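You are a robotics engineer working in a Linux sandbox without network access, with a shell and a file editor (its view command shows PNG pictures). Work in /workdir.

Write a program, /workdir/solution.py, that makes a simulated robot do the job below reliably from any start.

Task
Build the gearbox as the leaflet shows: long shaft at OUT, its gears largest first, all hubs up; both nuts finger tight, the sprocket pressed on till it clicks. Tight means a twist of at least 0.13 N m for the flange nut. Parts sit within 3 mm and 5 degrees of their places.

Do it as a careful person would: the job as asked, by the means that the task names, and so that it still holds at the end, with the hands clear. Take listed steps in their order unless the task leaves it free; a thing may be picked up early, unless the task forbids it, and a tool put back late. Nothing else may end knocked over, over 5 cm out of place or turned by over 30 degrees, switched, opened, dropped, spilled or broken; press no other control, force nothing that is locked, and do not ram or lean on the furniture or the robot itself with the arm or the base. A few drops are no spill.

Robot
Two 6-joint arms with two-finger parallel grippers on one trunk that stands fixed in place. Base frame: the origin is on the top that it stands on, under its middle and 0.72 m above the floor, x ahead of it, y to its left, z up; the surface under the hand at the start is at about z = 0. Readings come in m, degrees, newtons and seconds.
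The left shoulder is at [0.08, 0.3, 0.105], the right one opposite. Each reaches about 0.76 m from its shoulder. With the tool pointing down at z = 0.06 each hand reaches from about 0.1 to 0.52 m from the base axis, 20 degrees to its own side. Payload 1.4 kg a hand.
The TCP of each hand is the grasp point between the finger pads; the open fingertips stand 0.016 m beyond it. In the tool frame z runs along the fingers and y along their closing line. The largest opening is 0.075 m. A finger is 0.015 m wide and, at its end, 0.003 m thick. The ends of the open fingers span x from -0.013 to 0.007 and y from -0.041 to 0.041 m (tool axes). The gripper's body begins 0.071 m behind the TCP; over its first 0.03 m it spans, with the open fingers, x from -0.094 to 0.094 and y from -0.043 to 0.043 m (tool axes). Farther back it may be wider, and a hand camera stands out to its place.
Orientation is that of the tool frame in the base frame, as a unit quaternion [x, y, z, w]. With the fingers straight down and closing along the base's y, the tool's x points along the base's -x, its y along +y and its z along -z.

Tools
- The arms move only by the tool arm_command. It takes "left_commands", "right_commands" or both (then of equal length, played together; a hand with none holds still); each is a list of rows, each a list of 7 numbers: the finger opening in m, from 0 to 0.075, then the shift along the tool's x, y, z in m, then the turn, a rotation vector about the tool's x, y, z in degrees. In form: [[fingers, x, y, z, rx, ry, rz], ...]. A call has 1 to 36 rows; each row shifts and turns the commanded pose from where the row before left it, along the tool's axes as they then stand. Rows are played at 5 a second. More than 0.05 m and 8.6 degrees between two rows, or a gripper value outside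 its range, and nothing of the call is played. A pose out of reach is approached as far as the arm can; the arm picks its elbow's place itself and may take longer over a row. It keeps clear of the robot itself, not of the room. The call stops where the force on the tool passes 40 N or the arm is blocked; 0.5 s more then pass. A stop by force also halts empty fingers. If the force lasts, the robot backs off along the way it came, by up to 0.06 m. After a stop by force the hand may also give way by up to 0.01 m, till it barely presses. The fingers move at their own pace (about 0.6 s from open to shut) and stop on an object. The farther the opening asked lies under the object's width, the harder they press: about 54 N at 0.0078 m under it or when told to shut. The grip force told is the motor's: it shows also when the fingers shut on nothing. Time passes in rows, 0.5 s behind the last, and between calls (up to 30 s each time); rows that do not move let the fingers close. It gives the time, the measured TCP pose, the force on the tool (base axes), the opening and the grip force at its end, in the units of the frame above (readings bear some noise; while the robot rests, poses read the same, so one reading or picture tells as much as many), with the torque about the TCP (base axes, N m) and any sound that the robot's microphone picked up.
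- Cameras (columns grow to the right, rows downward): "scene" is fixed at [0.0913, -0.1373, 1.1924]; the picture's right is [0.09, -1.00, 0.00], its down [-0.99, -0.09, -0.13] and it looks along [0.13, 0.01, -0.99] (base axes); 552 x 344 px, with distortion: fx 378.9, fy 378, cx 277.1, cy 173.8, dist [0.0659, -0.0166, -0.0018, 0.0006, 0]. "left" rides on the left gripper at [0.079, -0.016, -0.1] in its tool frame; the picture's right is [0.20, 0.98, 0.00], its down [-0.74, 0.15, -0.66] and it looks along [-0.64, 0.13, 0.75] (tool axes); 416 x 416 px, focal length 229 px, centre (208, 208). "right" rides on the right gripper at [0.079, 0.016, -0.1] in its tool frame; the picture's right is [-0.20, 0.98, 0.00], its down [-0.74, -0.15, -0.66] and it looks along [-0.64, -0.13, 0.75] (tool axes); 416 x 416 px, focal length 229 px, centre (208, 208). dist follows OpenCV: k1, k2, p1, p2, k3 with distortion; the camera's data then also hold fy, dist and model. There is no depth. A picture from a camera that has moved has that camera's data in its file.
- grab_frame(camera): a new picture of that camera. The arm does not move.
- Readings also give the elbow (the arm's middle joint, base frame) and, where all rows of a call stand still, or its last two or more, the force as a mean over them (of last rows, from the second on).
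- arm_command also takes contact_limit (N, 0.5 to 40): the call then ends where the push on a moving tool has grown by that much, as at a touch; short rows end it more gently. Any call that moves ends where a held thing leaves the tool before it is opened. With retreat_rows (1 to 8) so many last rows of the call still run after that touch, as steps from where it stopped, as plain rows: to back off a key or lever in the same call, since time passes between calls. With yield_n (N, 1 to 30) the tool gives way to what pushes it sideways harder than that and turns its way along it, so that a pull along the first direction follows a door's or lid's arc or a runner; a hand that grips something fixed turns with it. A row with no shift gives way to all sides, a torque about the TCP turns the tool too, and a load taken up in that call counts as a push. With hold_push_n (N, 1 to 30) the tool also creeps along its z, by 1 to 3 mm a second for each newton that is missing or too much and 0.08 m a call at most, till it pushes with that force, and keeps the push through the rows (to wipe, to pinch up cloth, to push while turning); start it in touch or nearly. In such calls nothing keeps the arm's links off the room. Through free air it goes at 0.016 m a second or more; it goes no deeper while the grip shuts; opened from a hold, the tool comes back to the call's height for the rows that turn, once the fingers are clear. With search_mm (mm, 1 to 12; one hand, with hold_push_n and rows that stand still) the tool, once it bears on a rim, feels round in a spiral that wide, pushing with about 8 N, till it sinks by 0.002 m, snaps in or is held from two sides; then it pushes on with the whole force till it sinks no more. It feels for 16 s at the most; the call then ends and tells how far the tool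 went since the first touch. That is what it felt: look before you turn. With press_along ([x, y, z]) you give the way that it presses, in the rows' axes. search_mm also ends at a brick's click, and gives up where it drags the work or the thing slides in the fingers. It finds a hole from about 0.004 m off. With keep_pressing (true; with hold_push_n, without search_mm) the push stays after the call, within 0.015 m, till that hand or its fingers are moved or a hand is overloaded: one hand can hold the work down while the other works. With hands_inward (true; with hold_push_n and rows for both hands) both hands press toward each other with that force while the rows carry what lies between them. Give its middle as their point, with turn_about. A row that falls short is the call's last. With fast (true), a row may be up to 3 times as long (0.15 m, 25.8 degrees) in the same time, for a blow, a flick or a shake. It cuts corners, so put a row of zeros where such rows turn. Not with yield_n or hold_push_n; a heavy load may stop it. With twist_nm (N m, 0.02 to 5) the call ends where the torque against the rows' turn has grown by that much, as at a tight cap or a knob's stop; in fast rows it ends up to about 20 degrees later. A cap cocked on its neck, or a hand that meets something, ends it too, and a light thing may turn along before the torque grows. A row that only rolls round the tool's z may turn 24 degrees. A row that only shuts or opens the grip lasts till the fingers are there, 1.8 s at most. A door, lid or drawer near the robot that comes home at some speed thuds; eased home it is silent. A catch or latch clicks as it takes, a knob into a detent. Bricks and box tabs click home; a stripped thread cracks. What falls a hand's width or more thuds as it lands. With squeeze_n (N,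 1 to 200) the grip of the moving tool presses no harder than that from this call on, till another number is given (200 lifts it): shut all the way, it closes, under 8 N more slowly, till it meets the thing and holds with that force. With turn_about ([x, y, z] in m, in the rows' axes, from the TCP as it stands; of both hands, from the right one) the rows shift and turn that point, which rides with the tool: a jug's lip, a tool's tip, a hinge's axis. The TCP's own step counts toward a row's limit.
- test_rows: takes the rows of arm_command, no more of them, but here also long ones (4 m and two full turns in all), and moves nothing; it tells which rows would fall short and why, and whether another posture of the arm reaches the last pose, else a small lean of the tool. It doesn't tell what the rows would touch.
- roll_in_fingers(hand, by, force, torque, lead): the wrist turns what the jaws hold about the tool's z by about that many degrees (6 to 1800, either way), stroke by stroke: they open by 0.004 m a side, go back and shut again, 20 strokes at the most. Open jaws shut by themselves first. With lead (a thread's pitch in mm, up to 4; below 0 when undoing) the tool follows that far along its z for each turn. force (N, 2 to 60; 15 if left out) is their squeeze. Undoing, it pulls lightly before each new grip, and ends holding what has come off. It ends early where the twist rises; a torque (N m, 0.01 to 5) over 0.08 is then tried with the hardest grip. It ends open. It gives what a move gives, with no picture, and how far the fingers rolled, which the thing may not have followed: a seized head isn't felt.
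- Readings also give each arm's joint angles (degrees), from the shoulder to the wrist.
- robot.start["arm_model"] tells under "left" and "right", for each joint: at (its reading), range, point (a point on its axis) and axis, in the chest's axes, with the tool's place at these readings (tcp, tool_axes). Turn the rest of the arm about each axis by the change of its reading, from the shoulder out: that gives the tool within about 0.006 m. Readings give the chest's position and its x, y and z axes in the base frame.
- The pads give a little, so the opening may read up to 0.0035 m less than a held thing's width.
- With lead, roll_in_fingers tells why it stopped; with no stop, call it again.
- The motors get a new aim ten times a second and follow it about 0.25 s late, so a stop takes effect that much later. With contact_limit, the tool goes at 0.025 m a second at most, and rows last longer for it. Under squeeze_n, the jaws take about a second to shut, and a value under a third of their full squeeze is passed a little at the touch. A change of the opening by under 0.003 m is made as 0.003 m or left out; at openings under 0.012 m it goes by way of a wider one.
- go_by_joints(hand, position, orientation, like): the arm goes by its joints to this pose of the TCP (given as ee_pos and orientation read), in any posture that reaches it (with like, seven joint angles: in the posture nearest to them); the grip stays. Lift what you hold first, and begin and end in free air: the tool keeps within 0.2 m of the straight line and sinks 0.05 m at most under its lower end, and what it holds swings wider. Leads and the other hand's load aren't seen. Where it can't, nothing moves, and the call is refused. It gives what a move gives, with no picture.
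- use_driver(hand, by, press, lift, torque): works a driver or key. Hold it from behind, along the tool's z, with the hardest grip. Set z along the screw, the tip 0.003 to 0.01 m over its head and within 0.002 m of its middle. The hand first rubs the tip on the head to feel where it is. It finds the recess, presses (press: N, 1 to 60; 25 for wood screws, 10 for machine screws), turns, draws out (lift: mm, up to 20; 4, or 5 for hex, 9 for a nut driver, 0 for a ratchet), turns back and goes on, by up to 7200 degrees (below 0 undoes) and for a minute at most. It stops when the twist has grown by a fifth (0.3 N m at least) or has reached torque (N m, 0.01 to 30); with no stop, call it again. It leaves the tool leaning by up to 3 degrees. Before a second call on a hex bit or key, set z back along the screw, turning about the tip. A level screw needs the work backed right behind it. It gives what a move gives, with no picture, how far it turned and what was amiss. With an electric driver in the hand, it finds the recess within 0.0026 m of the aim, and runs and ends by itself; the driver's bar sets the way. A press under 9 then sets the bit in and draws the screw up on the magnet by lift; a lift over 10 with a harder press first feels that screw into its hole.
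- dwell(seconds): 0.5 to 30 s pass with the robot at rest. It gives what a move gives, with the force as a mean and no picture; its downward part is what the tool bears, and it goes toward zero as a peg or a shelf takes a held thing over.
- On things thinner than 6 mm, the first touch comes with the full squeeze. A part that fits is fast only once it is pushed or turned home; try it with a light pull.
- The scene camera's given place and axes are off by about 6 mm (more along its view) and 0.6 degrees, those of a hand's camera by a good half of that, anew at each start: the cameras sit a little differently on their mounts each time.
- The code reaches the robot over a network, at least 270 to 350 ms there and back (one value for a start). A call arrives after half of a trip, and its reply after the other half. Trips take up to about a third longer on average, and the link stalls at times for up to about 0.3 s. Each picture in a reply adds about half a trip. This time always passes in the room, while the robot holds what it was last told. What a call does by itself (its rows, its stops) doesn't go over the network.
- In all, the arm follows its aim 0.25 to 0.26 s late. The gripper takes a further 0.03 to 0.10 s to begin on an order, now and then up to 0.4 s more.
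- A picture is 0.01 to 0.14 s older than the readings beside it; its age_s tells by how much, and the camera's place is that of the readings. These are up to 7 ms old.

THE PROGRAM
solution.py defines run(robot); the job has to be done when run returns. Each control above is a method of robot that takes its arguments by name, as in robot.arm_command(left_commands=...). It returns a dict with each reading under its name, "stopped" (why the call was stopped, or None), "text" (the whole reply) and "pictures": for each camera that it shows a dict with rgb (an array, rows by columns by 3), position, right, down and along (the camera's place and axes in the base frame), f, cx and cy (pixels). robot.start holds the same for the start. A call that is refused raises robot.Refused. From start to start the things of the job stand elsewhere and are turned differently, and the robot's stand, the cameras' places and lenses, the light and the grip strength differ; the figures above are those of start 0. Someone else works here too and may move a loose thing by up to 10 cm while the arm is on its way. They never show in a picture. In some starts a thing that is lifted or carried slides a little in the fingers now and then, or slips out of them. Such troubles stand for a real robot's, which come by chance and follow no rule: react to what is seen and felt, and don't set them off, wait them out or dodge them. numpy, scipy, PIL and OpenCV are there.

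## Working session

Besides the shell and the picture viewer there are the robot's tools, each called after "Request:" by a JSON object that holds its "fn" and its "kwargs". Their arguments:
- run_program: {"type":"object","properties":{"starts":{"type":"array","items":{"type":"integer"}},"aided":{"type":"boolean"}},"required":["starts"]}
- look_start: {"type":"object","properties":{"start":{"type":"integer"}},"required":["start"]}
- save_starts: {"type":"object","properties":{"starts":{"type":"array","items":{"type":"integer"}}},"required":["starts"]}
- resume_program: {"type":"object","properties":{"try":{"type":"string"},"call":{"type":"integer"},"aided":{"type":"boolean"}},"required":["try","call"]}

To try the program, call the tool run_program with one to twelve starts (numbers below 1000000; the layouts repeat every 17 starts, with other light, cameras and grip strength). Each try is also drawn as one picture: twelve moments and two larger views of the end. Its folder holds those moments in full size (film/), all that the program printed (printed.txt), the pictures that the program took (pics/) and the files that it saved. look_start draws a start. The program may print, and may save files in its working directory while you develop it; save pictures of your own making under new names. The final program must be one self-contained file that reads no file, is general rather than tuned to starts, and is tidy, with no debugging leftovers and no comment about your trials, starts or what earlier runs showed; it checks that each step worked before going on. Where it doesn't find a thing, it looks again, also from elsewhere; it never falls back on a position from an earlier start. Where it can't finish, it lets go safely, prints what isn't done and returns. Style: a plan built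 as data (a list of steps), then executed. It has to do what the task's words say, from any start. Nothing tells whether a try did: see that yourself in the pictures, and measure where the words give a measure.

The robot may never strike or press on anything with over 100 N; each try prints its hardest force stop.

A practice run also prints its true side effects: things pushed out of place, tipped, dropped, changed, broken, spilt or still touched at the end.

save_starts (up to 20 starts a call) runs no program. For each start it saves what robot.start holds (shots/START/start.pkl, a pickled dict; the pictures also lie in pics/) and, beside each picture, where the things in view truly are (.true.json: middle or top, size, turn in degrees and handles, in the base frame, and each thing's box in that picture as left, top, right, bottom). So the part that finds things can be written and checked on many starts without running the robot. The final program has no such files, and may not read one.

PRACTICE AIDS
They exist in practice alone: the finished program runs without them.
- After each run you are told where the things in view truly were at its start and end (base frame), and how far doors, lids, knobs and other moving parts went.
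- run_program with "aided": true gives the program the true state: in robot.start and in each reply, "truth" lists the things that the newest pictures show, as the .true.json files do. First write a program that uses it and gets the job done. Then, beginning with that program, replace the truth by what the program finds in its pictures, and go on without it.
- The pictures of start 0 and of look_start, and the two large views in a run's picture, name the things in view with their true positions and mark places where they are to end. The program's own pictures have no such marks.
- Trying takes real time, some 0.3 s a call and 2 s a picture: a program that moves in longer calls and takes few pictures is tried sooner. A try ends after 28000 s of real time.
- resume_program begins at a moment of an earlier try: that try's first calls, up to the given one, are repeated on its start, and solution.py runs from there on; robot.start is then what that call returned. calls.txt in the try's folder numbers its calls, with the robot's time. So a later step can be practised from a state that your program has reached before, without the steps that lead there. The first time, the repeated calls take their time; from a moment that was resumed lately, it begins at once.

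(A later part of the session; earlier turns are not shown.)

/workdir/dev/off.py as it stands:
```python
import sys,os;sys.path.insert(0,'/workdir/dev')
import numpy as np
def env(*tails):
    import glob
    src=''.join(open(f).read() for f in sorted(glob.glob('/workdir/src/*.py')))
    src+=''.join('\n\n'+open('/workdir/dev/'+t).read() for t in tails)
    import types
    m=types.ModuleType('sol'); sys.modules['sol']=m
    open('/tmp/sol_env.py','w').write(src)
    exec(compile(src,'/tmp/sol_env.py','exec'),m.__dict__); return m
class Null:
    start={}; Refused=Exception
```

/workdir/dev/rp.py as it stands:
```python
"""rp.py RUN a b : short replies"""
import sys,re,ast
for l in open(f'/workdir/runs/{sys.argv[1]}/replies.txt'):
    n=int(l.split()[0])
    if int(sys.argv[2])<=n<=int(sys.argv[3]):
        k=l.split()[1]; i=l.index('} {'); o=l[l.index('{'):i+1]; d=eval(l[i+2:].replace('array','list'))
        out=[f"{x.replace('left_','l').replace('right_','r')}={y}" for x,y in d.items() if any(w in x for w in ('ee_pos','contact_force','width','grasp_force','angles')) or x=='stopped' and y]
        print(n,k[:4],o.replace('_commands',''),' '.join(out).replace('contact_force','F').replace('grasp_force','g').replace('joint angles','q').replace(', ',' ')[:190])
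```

```bash
cd /workdir; grep -n -B14 -A3 "PRINT nut" runs/032_start51/log.txt | cut -c1-190 | head -40; echo; grep -n -A130 "^== nut on the IN" runs/032_start56/log.txt | cut -c1-170 | grep -v "stroke True turned 1[12][0-9] stop False" | head -120
```

```text
236-  478 look r112 [True] nut [  0.3   0.6 167.    0.2  88.1 122.2] at [ 398.9 -154.8  121.8] true [ 395. -152.] z[121. 132.] tilt 0 yaw -133.0
237-   ~~ 480 {'stopped in row 3 (right hand)': 'the torque grew by the amount asked; the commanded pose is now the measured one'} stopped in row 3 (right hand): the torque grew by the amoun
238-  481 stroke True turned 4 stop True h 122.2 T [0.06, -0.05, -0.05]
239-  482 look r113 [True] nut [  0.2   0.6 163.4   0.1  88.1 122.2] at [ 398.8 -154.8  121.8] true [ 395. -152.] z[121. 132.] tilt 0 yaw -137.0
240-== nut on the OUT side 1078.6 call 483
241-  487 look r114 [True] nut [   0.     0.1  -16.8   40.7 -406.3    0.3] at [ 437.4 -649.4    0. ] true [ 435. -643.] z[ 0. 12.] tilt 0 yaw -104.0
242-  490 look r115 [True] nut [   0.     0.1  -16.1   40.8 -406.2    0.3] at [ 437.5 -649.4    0.1] true [ 435. -643.] z[ 0. 12.] tilt 0 yaw -104.0
243-  495 close_on right nut w 16.2 tilt 20 yaw -46 at [ 437.3 -649.6    0.1]
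244-  497 look r116 [True] nut [  0.    0.2  25.2  -1.1 -90.8 155.6] at [ 396.8 -333.7  155.2] true [ 392. -331.] z[155. 167.] tilt 1 yaw -63.0
245-  501 look r117 [True] nut [ -0.1   0.1  25.8   0.6 -89.  142.9] at [ 398.6 -332.   142.5] true [ 393. -329.] z[143. 155.] tilt 1 yaw -62.0
246-  505 look r118 [True] nut [ -0.    0.3  26.   -0.1 -87.5 143.4] at [ 397.9 -330.4  143. ] true [ 393. -327.] z[143. 155.] tilt 1 yaw -62.0
247-  506 push aim 127.6 got [ -0.1  -0.4  25.6   1.4 -88.3 131.9] F [0.6 0.  1.1]
248-  507 push aim 126.6 got [ -0.1  -0.7 -34.3   0.6 -89.  130.5] F [-2.3 -0.2 -0.2]
249-  508 look r119 [True] nut [  0.1  -0.7 -34.3  -0.1 -88.9 132.5] at [ 397.9 -331.9  132.1] true [ 395. -328.] z[132. 144.] tilt 1 yaw -123.0
250:PRINT nut on the OUT side: the nut does not go onto its thread
251-  514 look r120 [True] nut [   0.3   -0.8   15.9  -15.2 -154.3   25.1] at [ 382.6 -397.    24.7] true [ 379. -394.] z[25. 38.] tilt 2 yaw -72.0
252-  518 put_down [ 380. -400.    0.] yaw -15 pitch 0 tilt 20
253-  521 look r121 [True] nut [   0.     0.    17.7  -18.2 -156.5    0.3] at [ 379.5 -399.3   -0. ] true [ 377. -396.] z[ 0. 12.] tilt 0 yaw -72.0

217:== nut on the IN side 940.9 call 419
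218-  422 look l111 [True] nut [   0.     0.   -39.6 -194.4   -7.8    0.3] at [204.3 153.4   0. ] true [200. 151.] z[ 0. 12.] tilt 0 yaw -99.0
219-  425 look l112 [True] nut [  -0.     0.   -39.5 -194.4   -7.6    0.3] at [204.2 153.5   0.1] true [200. 151.] z[ 0. 12.] tilt 0 yaw -99.0
220-  428 close_on left nut w 14.0 tilt 15 yaw -69 at [203.8 153.3   0.1]
221-  430 look l113 [True] nut [ -0.4   0.1  21.2  -2.1  85.1 155.3] at [395.6 248.  155.1] true [393. 245.] z[154. 166.] tilt 0 yaw -39.0
222-  434 look l114 [True] nut [ -0.    0.5  21.5  -0.2  88.1 141.2] at [397.5 251.  141. ] true [395. 248.] z[140. 152.] tilt 0 yaw -38.0
223-  435 push aim 127.8 got [ -0.2  -0.3  21.3   0.7  88.6 131. ] F [ 1.4 -0.5  2.1]
224-  436 push aim 126.8 got [  0.3  -1.  -38.3   1.1  88.8 130. ] F [-1.4 -0.2  0.2]
225-  437 look l115 [True] nut [  0.5  -0.9 -38.1  -0.   88.9 131.6] at [397.7 251.9 131.5] true [395. 248.] z[130. 141.] tilt 0 yaw -98.0
226-PRINT nut on the IN side: the nut does not go onto its thread
227-   ~~ 442 {'stopped in row 19 (left hand)': 'the held thing left the tool; the commanded pose is now the measured one'} stopped in row 19 (left hand): the held thing 
228-   !! 442 put_down the left arm was stopped: stopped in row 19 (left hand): the held thing left the tool; the commanded pose is now the measured one
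229-PRINT nut on the IN side: the left arm was stopped: stopped in row 19 (left hand): the held thing left the tool; the commanded pose is now the measured one
230-  448 look l116 [] 
231-  450 look l117 [] 
232-  452 look l118 [] 
233-  452 inspect nut at [380.5 318.8 156.5] -> True fallen True lean 0 [399.  250.1 135.3] true [395. 248.] z[130. 141.] tilt 0 yaw -38.0
234-  459 stroke True turned 97 stop False h 129.6 T [0.0, -0.05, 0.02]
235-  460 look l119 [True] nut [ -0.3   0.4  43.    0.2  88.3 130.8] at [397.9 251.3 130.5] true [395. 248.] z[130. 141.] tilt 0 yaw -135.0
236-  463 stroke True turned 81 stop False h 130.8 T [0.0, 0.0, 0.01]
240-  473 look l120 [True] nut [ -0.   -0.1  21.3   0.1  88.4 129.2] at [397.8 251.4 128.9] true [395. 248.] z[128. 139.] tilt 0 yaw 142.0
245-  486 look l121 [True] nut [  0.1  -0.3  20.9   0.   88.7 127.3] at [397.8 251.7 127. ] true [395. 248.] z[126. 137.] tilt 0 yaw 21.0
249-  498 stroke False turned 120 stop False h 125.9 T [-0.02, 0.01, 0.02]
250-  499 look l122 [True] nut [  0.2   0.4  20.8   0.1  88.4 125.4] at [397.9 251.4 125.1] true [395. 248.] z[124. 136.] tilt 0 yaw 21.0
251-  502 stroke False turned 120 stop False h 125.4 T [0.05, -0.07, -0.02]
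252-  503 look l123 [True] nut [  0.6   0.1  10.7   0.1  88.3 125.3] at [397.9 251.3 125. ] true [395. 248.] z[124. 136.] tilt 0 yaw 11.0
253-  506 stroke True turned 109 stop False h 125.3 T [0.03, 0.05, 0.01]
254-  509 stroke False turned 120 stop False h 124.9 T [0.01, -0.02, 0.03]
255-  510 look l124 [True] nut [  0.2   0.7  22.6   0.3  88.3 124.6] at [398.2 251.2 124.3] true [395. 248.] z[124. 135.] tilt 0 yaw -97.0
256-  513 stroke False turned 122 stop False h 124.7 T [-0.01, -0.08, 0.02]
257-  514 look l125 [True] nut [  0.6   0.3   8.2   0.1  88.2 124.5] at [398.  251.2 124.2] true [395. 248.] z[124. 135.] tilt 0 yaw -111.0
258-  517 stroke False turned 107 stop False h 124.5 T [0.04, -0.07, -0.01]
259-  518 look l126 [True] nut [  0.6   0.2  39.7   0.2  88.2 124.3] at [398.1 251.2 124. ] true [395. 248.] z[124. 135.] tilt 0 yaw -139.0
260-  521 stroke False turned 78 stop False h 124.3 T [-0.01, -0.05, 0.03]
261-  522 look l127 [True] nut [  0.6   0.5  33.5   0.1  88.2 124.4] at [398.1 251.2 124.1] true [395. 248.] z[124. 135.] tilt 0 yaw -146.0
262-  525 stroke False turned 132 stop False h 124.4 T [0.0, 0.03, -0.02]
263-  526 look l128 [True] nut [  0.4   0.5  26.    0.2  88.2 124.3] at [398.2 251.2 124. ] true [395. 248.] z[123. 135.] tilt 0 yaw -154.0
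264-  529 stroke False turned 124 stop False h 124.3 T [0.05, -0.05, -0.01]
265-  530 look l129 [True] nut [  0.4   0.5  21.8   0.3  88.1 124.3] at [398.3 251.1 124. ] true [395. 248.] z[123. 135.] tilt 0 yaw -158.0
266-  533 stroke False turned 120 stop False h 124.3 T [0.0, -0.02, 0.02]
267-  534 look l130 [True] nut [  0.7   0.3  20.6   0.1  88.1 124.3] at [398.2 251.2 123.9] true [395. 248.] z[123. 135.] tilt 0 yaw -159.0
268-  537 stroke False turned 119 stop False h 124.3 T [0.03, -0.02, 0.01]
269-  538 look l131 [True] nut [  0.5  -0.   10.7   0.1  88.2 124.4] at [398.2 251.3 124. ] true [395. 248.] z[123. 135.] tilt 0 yaw -168.0
270-  541 stroke False turned 109 stop False h 124.4 T [0.0, -0.07, 0.0]
271-  542 look l132 [True] nut [  0.7  -0.    0.6   0.1  88.1 124.2] at [398.2 251.2 123.9] true [395. 248.] z[123. 135.] tilt 0 yaw -178.0
272-  545 stroke False turned 99 stop False h 124.2 T [0.0, -0.07, 0.0]
273-  546 look l133 [True] nut [  0.6   0.2  56.4   0.1  88.1 124.1] at [398.3 251.2 123.8] true [395. 248.] z[123. 135.] tilt 0 yaw 176.0
274-  549 stroke False turned 95 stop False h 124.1 T [0.0, -0.03, 0.0]
275-  550 look l134 [True] nut [  0.8  -0.1  54.8   0.1  88.2 124.1] at [398.2 251.3 123.8] true [395. 248.] z[123. 135.] tilt 0 yaw 175.0
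276-  553 stroke False turned 94 stop False h 124.1 T [-0.01, -0.06, 0.01]
277-  554 look l135 [True] nut [  0.7   0.4  -9.4   0.2  88.2 124.1] at [398.3 251.2 123.7] true [395. 248.] z[123. 135.] tilt 0 yaw 170.0
278-  557 stroke False turned 89 stop False h 124.1 T [0.01, -0.07, -0.01]
279-  558 look l136 [True] nut [  0.7   0.4  -8.8   0.2  88.2 124.1] at [398.4 251.3 123.7] true [395. 248.] z[123. 135.] tilt 0 yaw 170.0
280-  561 stroke False turned 90 stop False h 124.1 T [0.01, -0.02, 0.02]
281-  562 look l137 [True] nut [  0.8   0.1  48.6   0.1  88.1 124. ] at [398.3 251.2 123.7] true [395. 248.] z[123. 135.] tilt 0 yaw 169.0
282-  565 stroke False turned 87 stop False h 124.0 T [0.01, -0.03, 0.0]
283-  566 look l138 [True] nut [  0.8   0.2 -11.    0.2  88.2 124.1] at [398.4 251.3 123.7] true [395. 248.] z[123. 135.] tilt 0 yaw 169.0
284-  569 stroke False turned 88 stop False h 124.1 T [0.03, -0.03, 0.01]
285-  570 look l139 [True] nut [  0.4   0.2  47.4   0.1  88.1 124. ] at [398.4 251.2 123.7] true [395. 248.] z[123. 135.] tilt 0 yaw 168.0
286-  573 stroke False turned 86 stop False h 124.0 T [0.0, -0.06, 0.02]
287-  574 look l140 [True] nut [  0.6   0.1  45.2   0.1  88.1 124. ] at [398.3 251.1 123.6] true [395. 248.] z[123. 135.] tilt 0 yaw 166.0
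288-  577 stroke False turned 83 stop False h 124.0 T [-0.02, -0.03, 0.0]
289-  578 look l141 [True] nut [  0.7   0.   42.7   0.1  88.2 124.1] at [398.4 251.3 123.7] true [395. 248.] z[123. 135.] tilt 0 yaw 163.0
290-  581 stroke False turned 81 stop False h 124.1 T [0.03, -0.03, 0.05]
291-  582 look l142 [True] nut [  0.7   0.   40.4   0.2  88.1 124. ] at [398.4 251.2 123.6] true [395. 248.] z[123. 135.] tilt 0 yaw 160.0
292-  585 stroke False turned 79 stop False h 124.0 T [0.05, 0.02, 0.01]
293-  586 look l143 [True] nut [  0.4   0.5  40.2   0.1  88.1 124.1] at [398.4 251.2 123.7] true [395. 248.] z[123. 135.] tilt 0 yaw 160.0
294-  589 stroke False turned 79 stop False h 124.1 T [0.0, 0.02, 0.0]
295-  590 look l144 [True] nut [  0.5   0.4 -20.    0.1  88.1 124.1] at [398.4 251.2 123.7] true [395. 248.] z[123. 135.] tilt 0 yaw 160.0
296-  593 stroke False turned 78 stop False h 124.1 T [0.06, -0.01, 0.02]
297-  594 look l145 [True] nut [  0.6   0.4  39.6   0.1  88.1 124. ] at [398.4 251.2 123.6] true [395. 248.] z[123. 135.] tilt 0 yaw 160.0
298-  597 stroke False turned 78 stop False h 124.0 T [0.02, 0.03, 0.02]
299-  598 look l146 [True] nut [  0.3   0.2  39.    0.1  88.  123.9] at [398.4 251.2 123.5] true [395. 248.] z[123. 135.] tilt 0 yaw 159.0
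300-  601 stroke False turned 77 stop False h 123.9 T [0.02, 0.0, -0.02]
301-  602 look l147 [True] nut [  0.5   0.5 -20.6   0.1  88.  123.9] at [398.4 251.1 123.5] true [395. 248.] z[123. 135.] tilt 0 yaw 159.0
302-  605 stroke False turned 78 stop False h 123.9 T [0.01, -0.07, 0.03]
303-  606 look l148 [True] nut [  0.5   0.   36.5   0.1  88.  123.9] at [398.4 251.1 123.5] true [395. 248.] z[123. 135.] tilt 0 yaw 157.0
304-  609 stroke False turned 75 stop False h 123.9 T [-0.01, 0.01, -0.01]
305-  610 look l149 [True] nut [  0.6   0.5  37.7   0.2  88.  124. ] at [398.5 251.2 123.5] true [395. 248.] z[123. 135.] tilt 0 yaw 157.0
306-  613 stroke False turned 76 stop False h 124.0 T [0.02, -0.01, 0.03]
307-  614 look l150 [True] nut [  0.7   0.1  36.9   0.1  88.  123.9] at [398.5 251.2 123.5] true [395. 248.] z[123. 135.] tilt 0 yaw 157.0
308-  617 stroke False turned 75 stop False h 123.9 T [0.01, 0.0, 0.02]
309-  618 look l151 [True] nut [  0.5   0.2  36.2   0.1  88.1 123.9] at [398.4 251.2 123.5] true [395. 248.] z[123. 135.] tilt 0 yaw 156.0
310-  621 stroke False turned 75 stop False h 123.9 T [0.05, -0.04, 0.01]
311-  622 look l152 [True] nut [  0.4   0.7  36.6   0.2  88.  123.9] at [398.5 251.1 123.5] true [395. 248.] z[123. 135.] tilt 0 yaw 156.0
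312-  625 stroke False turned 75 stop False h 123.9 T [0.01, -0.01, 0.02]
313-  626 look l153 [True] nut [  0.5   0.4  35.6   0.1  88.  123.8] at [398.4 251.1 123.4] true [395. 248.] z[123. 135.] tilt 0 yaw 156.0
314-PRINT nut on the IN side: the nut does not come tight
315-  638 stroke True turned 134 stop False h 123.8 T [-0.04, -0.01, -0.02]
316-  639 look l154 [True] nut [  0.3  -0.2  21.1   0.1  88.1 123.6] at [398.4 251.2 123.1] true [395. 248.] z[123. 134.] tilt 0 yaw 22.0
320-   ~~ 650 {'stopped in row 13 (left hand)': 'the torque grew by the amount asked; the commanded pose is now the measured one'} stopped in row 13 (left hand): the torq
321-  651 stroke True turned 83 stop True h 122.1 T [-0.03, 0.0, -0.01]
322-  652 look l155 [True] nut [  0.1   0.2  56.8   0.   87.8 122. ] at [398.4 251.  121.5] true [395. 248.] z[121. 132.] tilt 0 yaw -63.0
323-   ~~ 654 {'stopped in row 3 (left hand)': 'the torque grew by the amount asked; the commanded pose is now the measured one'} stopped in row 3 (left hand): the torque
324-  655 stroke True turned 3 stop True h 122.0 T [-0.01, 0.0, -0.03]
325-  656 look l156 [True] nut [  0.1   0.1 114.3   0.1  87.9 122.1] at [398.5 251.1 121.7] true [395. 248.] z[121. 132.] tilt 0 yaw -66.0
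326-== nut on the OUT side 1582.4 call 657
327-  659 look l157 [True] nut [   0.2    0.1    9.1   30.4 -226.     0.7] at [431.4 -62.6   0.3] true [426. -66.] z[ 0. 12.] tilt 0 yaw -51.0
328-  662 look l158 [True] nut [   0.2    0.1    9.1   30.3 -226.     0.7] at [431.3 -62.6   0.3] true [426. -66.] z[ 0. 12.] tilt 0 yaw -51.0
329-  666 close_on left nut w 14.0 tilt 20 yaw -20 at [431.6 -62.    0.3]
330-  668 look l159 [True] nut [ -0.3  -0.2  -4.2  -1.7 -92.2 156.7] at [398.2  70.9 156.3] true [393.  68.] z[155. 167.] tilt 0 yaw -64.0
331-  672 look l160 [True] nut [  0.    0.2  -3.8  -1.  -87.7 141.9] at [398.9  75.4 141.5] true [394.  72.] z[140. 152.] tilt 0 yaw -64.0
332-  676 look l161 [True] nut [ -0.2  -0.1  -3.8   1.2 -88.9 142.8] at [401.1  74.3 142.4] true [396.  71.] z[141. 153.] tilt 0 yaw -64.0
333-  678 look l162 [True] nut [  0.2  -0.1  -4.    0.8 -88.1 141.8] at [400.7  75.  141.3] true [396.  72.] z[140. 152.] tilt 0 yaw -64.0
334-  679 push aim 127.6 got [  0.   -0.2  -4.2   0.2 -87.5 131.5] F [ 2.3 -0.9  3.3]
335-  680 push aim 126.6 got [  0.4  -0.7 -63.3   1.  -87.  131.2] F [-2.5  1.7 -1.1]
336-  681 look l163 [True] nut [  0.6  -0.7 -63.7   0.4 -87.8 130.9] at [400.3  75.3 130.4] true [395.  72.] z[130. 141.] tilt 0 yaw -124.0
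338-  686 look l164 [True] nut [  0.3  -0.1  -3.7   0.2 -88.  130. ] at [400.1  75.1 129.6] true [395.  72.] z[129. 141.] tilt 0 yaw 116.0
343-  699 look l165 [True] nut [  0.1  -0.1  -4.2   0.1 -87.9 128.2] at [400.1  75.2 127.7] true [395.  72.] z[127. 139.] tilt 0 yaw -4.0
```

```bash
cd /workdir/dev; python rp.py 032_start56 486 530; python rp.py 032_start56 620 640
```

```text
486 grab {'camera': 'left'} 
487 arm_ {'left': 17} lee_pos=[0.3965 0.2482 0.1515] lF=[-2.2 1.7 -0.1] lwidth=0.0138 lg=51.8 lq=[9.2 14.6 0.0 80.9 78.3 103.6 59.5]
488 arm_ {'left': 16, 'twist_nm': 0.25} lee_pos=[0.3958 0.2492 0.1508] lF=[-1.8 -0.5 -0.3] lwidth=0.0138 lg=52.3 lq=[8.7 14.3 0.0 81.4 77.8 77.5 -58.5]
489 arm_ {'left': 1} lee_pos=[0.3991 0.2485 0.1513] lF=[-0.1 0.2 -0.4] lwidth=0.0267 lg=0.1 lq=[8.8 14.7 0.0 80.8 77.8 77.5 -58.9]
490 arm_ {'left': 18} lee_pos=[0.3965 0.2481 0.1502] lF=[-0.1 0.0 0.2] lwidth=0.0138 lg=51.7 lq=[9.1 14.6 0.0 81.1 78.2 103.5 60.2]
491 arm_ {'left': 17, 'twist_nm': 0.25} lee_pos=[0.3958 0.2486 0.1498] lF=[-1.7 -0.1 0.0] lwidth=0.0138 lg=51.8 lq=[9.0 14.9 0.0 80.9 78.4 77.8 -58.5]
492 arm_ {'left': 1} lee_pos=[0.3993 0.2478 0.1499] lF=[-0.7 -0.4 0.2] lwidth=0.0267 lg=0.0 lq=[8.7 14.9 0.0 80.9 77.6 77.3 -59.0]
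493 arm_ {'left': 18} lee_pos=[0.3961 0.2477 0.1507] lF=[0.3 0.4 1.9] lwidth=0.0138 lg=52.2 lq=[9.2 14.6 0.0 81.0 78.4 103.6 60.3]
494 arm_ {'left': 17, 'twist_nm': 0.25} lee_pos=[0.3955 0.2491 0.1502] lF=[-2.8 0.6 0.6] lwidth=0.0138 lg=52.0 lq=[9.0 14.6 0.0 81.1 78.2 78.1 -58.4]
495 arm_ {'left': 1} lee_pos=[0.3974 0.2479 0.1503] lF=[-1.4 0.2 -1.1] lwidth=0.0267 lg=0.1 lq=[9.0 14.6 0.0 81.1 77.7 77.7 -58.4]
496 arm_ {'left': 18} lee_pos=[0.4 0.247 0.1525] lF=[-1.3 0.5 0.0] lwidth=0.0 lg=40.1 lq=[9.2 14.8 0.0 80.4 78.0 103.5 60.0]
497 arm_ {'left': 17, 'twist_nm': 0.25} lee_pos=[0.4015 0.2459 0.1517] lF=[-1.5 -0.3 -1.3] lwidth=0.0 lg=39.9 lq=[9.0 14.7 0.0 80.6 77.1 77.3 -58.5]
498 arm_ {'left': 1} lee_pos=[0.4042 0.2458 0.1522] lF=[-0.5 -0.3 0.2] lwidth=0.027 lg=0.0 lq=[8.9 14.8 0.0 80.4 76.8 77.2 -59.0]
499 grab {'camera': 'left'} 
500 arm_ {'left': 17} lee_pos=[0.4053 0.2515 0.1508] lF=[-0.1 0.6 -0.4] lwidth=0.0 lg=39.2 lq=[8.7 15.3 0.0 80.2 77.1 104.4 59.4]
501 arm_ {'left': 16, 'twist_nm': 0.25} lee_pos=[0.406 0.2456 0.1498] lF=[-1.3 0.6 -1.3] lwidth=0.0 lg=39.2 lq=[8.8 15.3 0.0 80.3 76.5 77.0 -58.7]
502 arm_ {'left': 1} lee_pos=[0.4135 0.2451 0.1503] lF=[-2.1 -0.2 -1.3] lwidth=0.027 lg=0.0 lq=[8.8 15.3 0.0 80.3 74.8 77.2 -59.4]
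503 grab {'camera': 'left'} 
504 arm_ {'left': 16} lee_pos=[0.3998 0.2502 0.149] lF=[-1.8 2.7 -0.5] lwidth=0.0138 lg=51.7 lq=[8.7 14.7 0.0 81.4 75.7 102.1 49.0]
505 arm_ {'left': 15, 'twist_nm': 0.25} lee_pos=[0.3974 0.2458 0.1485] lF=[-3.2 -0.7 -0.8] lwidth=0.0138 lg=52.7 lq=[8.8 15.2 0.0 80.7 78.1 76.7 -58.5]
506 arm_ {'left': 1} lee_pos=[0.4016 0.2468 0.1499] lF=[2.2 0.0 0.5] lwidth=0.027 lg=0.1 lq=[8.7 15.6 0.0 80.0 77.9 76.9 -58.9]
507 arm_ {'left': 18} lee_pos=[0.4026 0.2485 0.1525] lF=[-1.1 0.8 1.1] lwidth=0.0 lg=40.5 lq=[9.0 15.7 0.0 79.3 78.6 103.9 60.2]
508 arm_ {'left': 17, 'twist_nm': 0.25} lee_pos=[0.404 0.2467 0.1511] lF=[-1.9 -0.2 -0.3] lwidth=0.0 lg=40.3 lq=[8.8 15.1 0.0 80.3 77.0 77.3 -58.6]
509 arm_ {'left': 1} lee_pos=[0.4076 0.2474 0.1517] lF=[-1.9 0.2 -0.2] lwidth=0.027 lg=0.0 lq=[8.7 15.5 0.0 79.6 77.0 77.3 -59.2]
510 grab {'camera': 'left'} 
511 arm_ {'left': 18} lee_pos=[0.4069 0.2484 0.1497] lF=[-0.2 0.8 -0.3] lwidth=0.0 lg=39.2 lq=[9.0 16.1 0.0 79.4 77.8 104.2 61.4]
512 arm_ {'left': 17, 'twist_nm': 0.25} lee_pos=[0.4062 0.246 0.1489] lF=[-1.5 0.3 -0.7] lwidth=0.0 lg=39.8 lq=[8.8 15.7 0.0 80.0 76.8 77.2 -58.9]
513 arm_ {'left': 1} lee_pos=[0.4144 0.2459 0.1505] lF=[-0.5 -0.6 0.3] lwidth=0.027 lg=0.0 lq=[8.9 15.7 0.0 79.8 75.1 77.7 -59.1]
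514 grab {'camera': 'left'} 
515 arm_ {'left': 16} lee_pos=[0.406 0.2517 0.1492] lF=[-1.0 2.3 -0.2] lwidth=0.0 lg=39.7 lq=[8.6 15.2 0.0 80.7 74.5 102.2 46.2]
516 arm_ {'left': 15, 'twist_nm': 0.25} lee_pos=[0.4058 0.2472 0.1491] lF=[-1.7 0.0 -1.0] lwidth=0.0 lg=39.6 lq=[8.8 15.9 0.0 79.7 77.2 77.4 -58.8]
517 arm_ {'left': 1} lee_pos=[0.4164 0.2469 0.1498] lF=[-2.9 0.9 -2.8] lwidth=0.027 lg=0.1 lq=[8.8 16.1 0.0 79.4 75.2 78.0 -59.3]
518 grab {'camera': 'left'} 
519 arm_ {'left': 12} lee_pos=[0.4079 0.246 0.1501] lF=[0.3 0.0 0.1] lwidth=0.0 lg=40.3 lq=[9.0 14.0 0.0 82.3 69.7 95.2 18.4]
520 arm_ {'left': 11, 'twist_nm': 0.25} lee_pos=[0.4069 0.2472 0.1493] lF=[-2.0 0.2 -0.6] lwidth=0.0 lg=39.8 lq=[8.9 16.2 0.0 79.3 77.3 77.7 -58.8]
521 arm_ {'left': 1} lee_pos=[0.4129 0.2463 0.1517] lF=[-1.2 0.0 -0.1] lwidth=0.027 lg=0.0 lq=[8.7 16.2 0.0 78.9 76.3 77.4 -58.9]
522 grab {'camera': 'left'} 
523 arm_ {'left': 19} lee_pos=[0.407 0.2497 0.15] lF=[-1.4 1.0 -0.9] lwidth=0.0 lg=39.3 lq=[8.9 17.2 0.0 77.8 81.2 105.5 72.3]
524 arm_ {'left': 18, 'twist_nm': 0.25} lee_pos=[0.4077 0.2468 0.1502] lF=[-0.8 0.1 -0.6] lwidth=0.0 lg=39.1 lq=[8.9 16.4 0.0 78.9 77.6 77.6 -58.8]
525 arm_ {'left': 1} lee_pos=[0.4102 0.2459 0.1514] lF=[2.1 -0.2 0.6] lwidth=0.027 lg=0.0 lq=[8.7 16.5 0.0 78.4 77.4 77.1 -59.1]
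526 grab {'camera': 'left'} 
527 arm_ {'left': 18} lee_pos=[0.4091 0.2484 0.1512] lF=[-1.0 0.1 -1.3] lwidth=0.0 lg=39.5 lq=[9.0 16.9 0.0 78.0 79.1 104.8 64.6]
528 arm_ {'left': 17, 'twist_nm': 0.25} lee_pos=[0.4087 0.2474 0.1498] lF=[-1.3 0.2 -0.9] lwidth=0.0 lg=39.4 lq=[8.8 16.4 0.0 79.0 77.3 77.7 -58.6]
529 arm_ {'left': 1} lee_pos=[0.4114 0.2467 0.1516] lF=[-1.0 0.5 0.0] lwidth=0.027 lg=0.0 lq=[8.7 16.4 0.0 78.6 77.1 77.5 -59.2]
530 grab {'camera': 'left'} 
620 arm_ {'left': 11, 'twist_nm': 0.25} lee_pos=[0.4136 0.2495 0.1507] lF=[-4.5 -0.2 -2.8] lwidth=0.0 lg=40.3 lq=[8.4 17.8 0.0 76.9 78.2 77.7 -59.1]
621 arm_ {'left': 1} lee_pos=[0.4147 0.2493 0.1515] lF=[-1.2 -1.1 -0.9] lwidth=0.027 lg=0.0 lq=[8.3 17.8 0.0 76.8 78.1 77.6 -59.1]
622 grab {'camera': 'left'} 
623 arm_ {'left': 12} lee_pos=[0.4137 0.2472 0.15] lF=[-0.2 -0.8 0.3] lwidth=0.0 lg=40.0 lq=[8.6 15.8 0.0 80.1 70.4 94.2 15.2]
624 arm_ {'left': 11, 'twist_nm': 0.25} lee_pos=[0.4144 0.2497 0.1507] lF=[-1.8 -0.4 -0.5] lwidth=0.0 lg=40.1 lq=[8.4 18.0 0.0 76.7 78.3 77.9 -59.1]
625 arm_ {'left': 1} lee_pos=[0.4173 0.2489 0.151] lF=[-0.2 -0.9 0.0] lwidth=0.027 lg=0.1 lq=[8.4 18.0 0.0 76.7 77.6 77.7 -59.1]
626 grab {'camera': 'left'} 
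627 arm_ {'left': 2} lee_pos=[0.4174 0.2489 0.151] lF=[-1.6 -0.4 -0.8] lwidth=0.027 lg=0.2 lq=[8.4 18.0 0.0 76.7 77.6 77.7 -59.1]
628 arm_ {'left': 3} lee_pos=[0.4201 0.2481 0.1509] lF=[1.2 -0.1 0.2] lwidth=0.0348 lg=0.1 lq=[8.4 17.9 0.0 76.7 76.9 77.6 -59.2]
629 arm_ {'left': 3} lee_pos=[0.4405 0.2455 0.1764] lF=[-0.3 0.1 -0.4] lwidth=0.0351 lg=0.0 lq=[8.3 24.6 0.0 61.5 85.3 77.7 -59.3]
630 arm_ {'right': 2} ree_pos=[0.0879 -0.5769 0.1909] rF=[-0.7 0.5 0.7] rwidth=0.0751 rg=0.1 rq=[-84.6 -3.7 0.0 92.7 73.3 89.5 0.2]
631 arm_ {'right': 3} ree_pos=[0.0879 -0.5769 0.1909] rF=[-1.0 0.1 -0.1] rwidth=0.0751 rg=0.0 rq=[-84.6 -3.7 0.0 92.7 73.3 89.5 0.2]
632 arm_ {'left': 12} lee_pos=[0.4135 0.2471 0.169] lF=[1.6 0.0 1.5] lwidth=0.027 lg=0.0 lq=[8.5 16.9 0.0 74.2 75.0 90.0 0.0]
633 arm_ {'left': 4} lee_pos=[0.395 0.249 0.1652] lF=[1.4 0.7 -0.1] lwidth=0.027 lg=0.0 lq=[8.7 11.9 0.0 81.5 72.3 90.3 0.6]
634 arm_ {'left': 4} lee_pos=[0.3943 0.2483 0.145] lF=[2.0 -0.1 0.6] lwidth=0.027 lg=0.2 lq=[8.9 11.1 0.0 87.1 67.5 90.3 0.6]
635 arm_ {'left': 2} lee_pos=[0.3933 0.2483 0.1451] lF=[1.4 0.6 0.7] lwidth=0.027 lg=0.0 lq=[9.0 10.9 0.0 87.3 67.5 90.5 0.7]
636 arm_ {'left': 12} lee_pos=[0.3955 0.2474 0.1464] lF=[-1.0 0.0 0.2] lwidth=0.0138 lg=52.6 lq=[9.1 14.5 0.0 82.0 80.1 104.7 75.1]
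637 arm_ {'left': 18, 'twist_nm': 0.25} lee_pos=[0.3945 0.2504 0.1456] lF=[1.2 0.5 0.1] lwidth=0.0138 lg=51.9 lq=[8.6 13.1 0.0 84.1 75.7 77.6 -58.6]
638 arm_ {'left': 1} lee_pos=[0.3947 0.2506 0.1456] lF=[-0.9 0.6 -0.2] lwidth=0.027 lg=0.1 lq=[8.6 13.1 0.0 84.1 75.7 77.6 -58.8]
639 grab {'camera': 'left'} 
640 arm_ {'left': 17} lee_pos=[0.3951 0.2476 0.1452] lF=[-1.5 0.2 0.4] lwidth=0.0138 lg=52.3 lq=[9.0 12.9 0.0 84.4 75.4 103.2 60.3]
```

```bash
cd /workdir/dev; python sh.py 3 110 2.2 032_start56:121:9:n 032_start56:122:9:n 032_start56:126:9:n 032_start56:140:9:n 032_start56:154:9:n 032_start56:115:9:n
```

```text
(no output)
```

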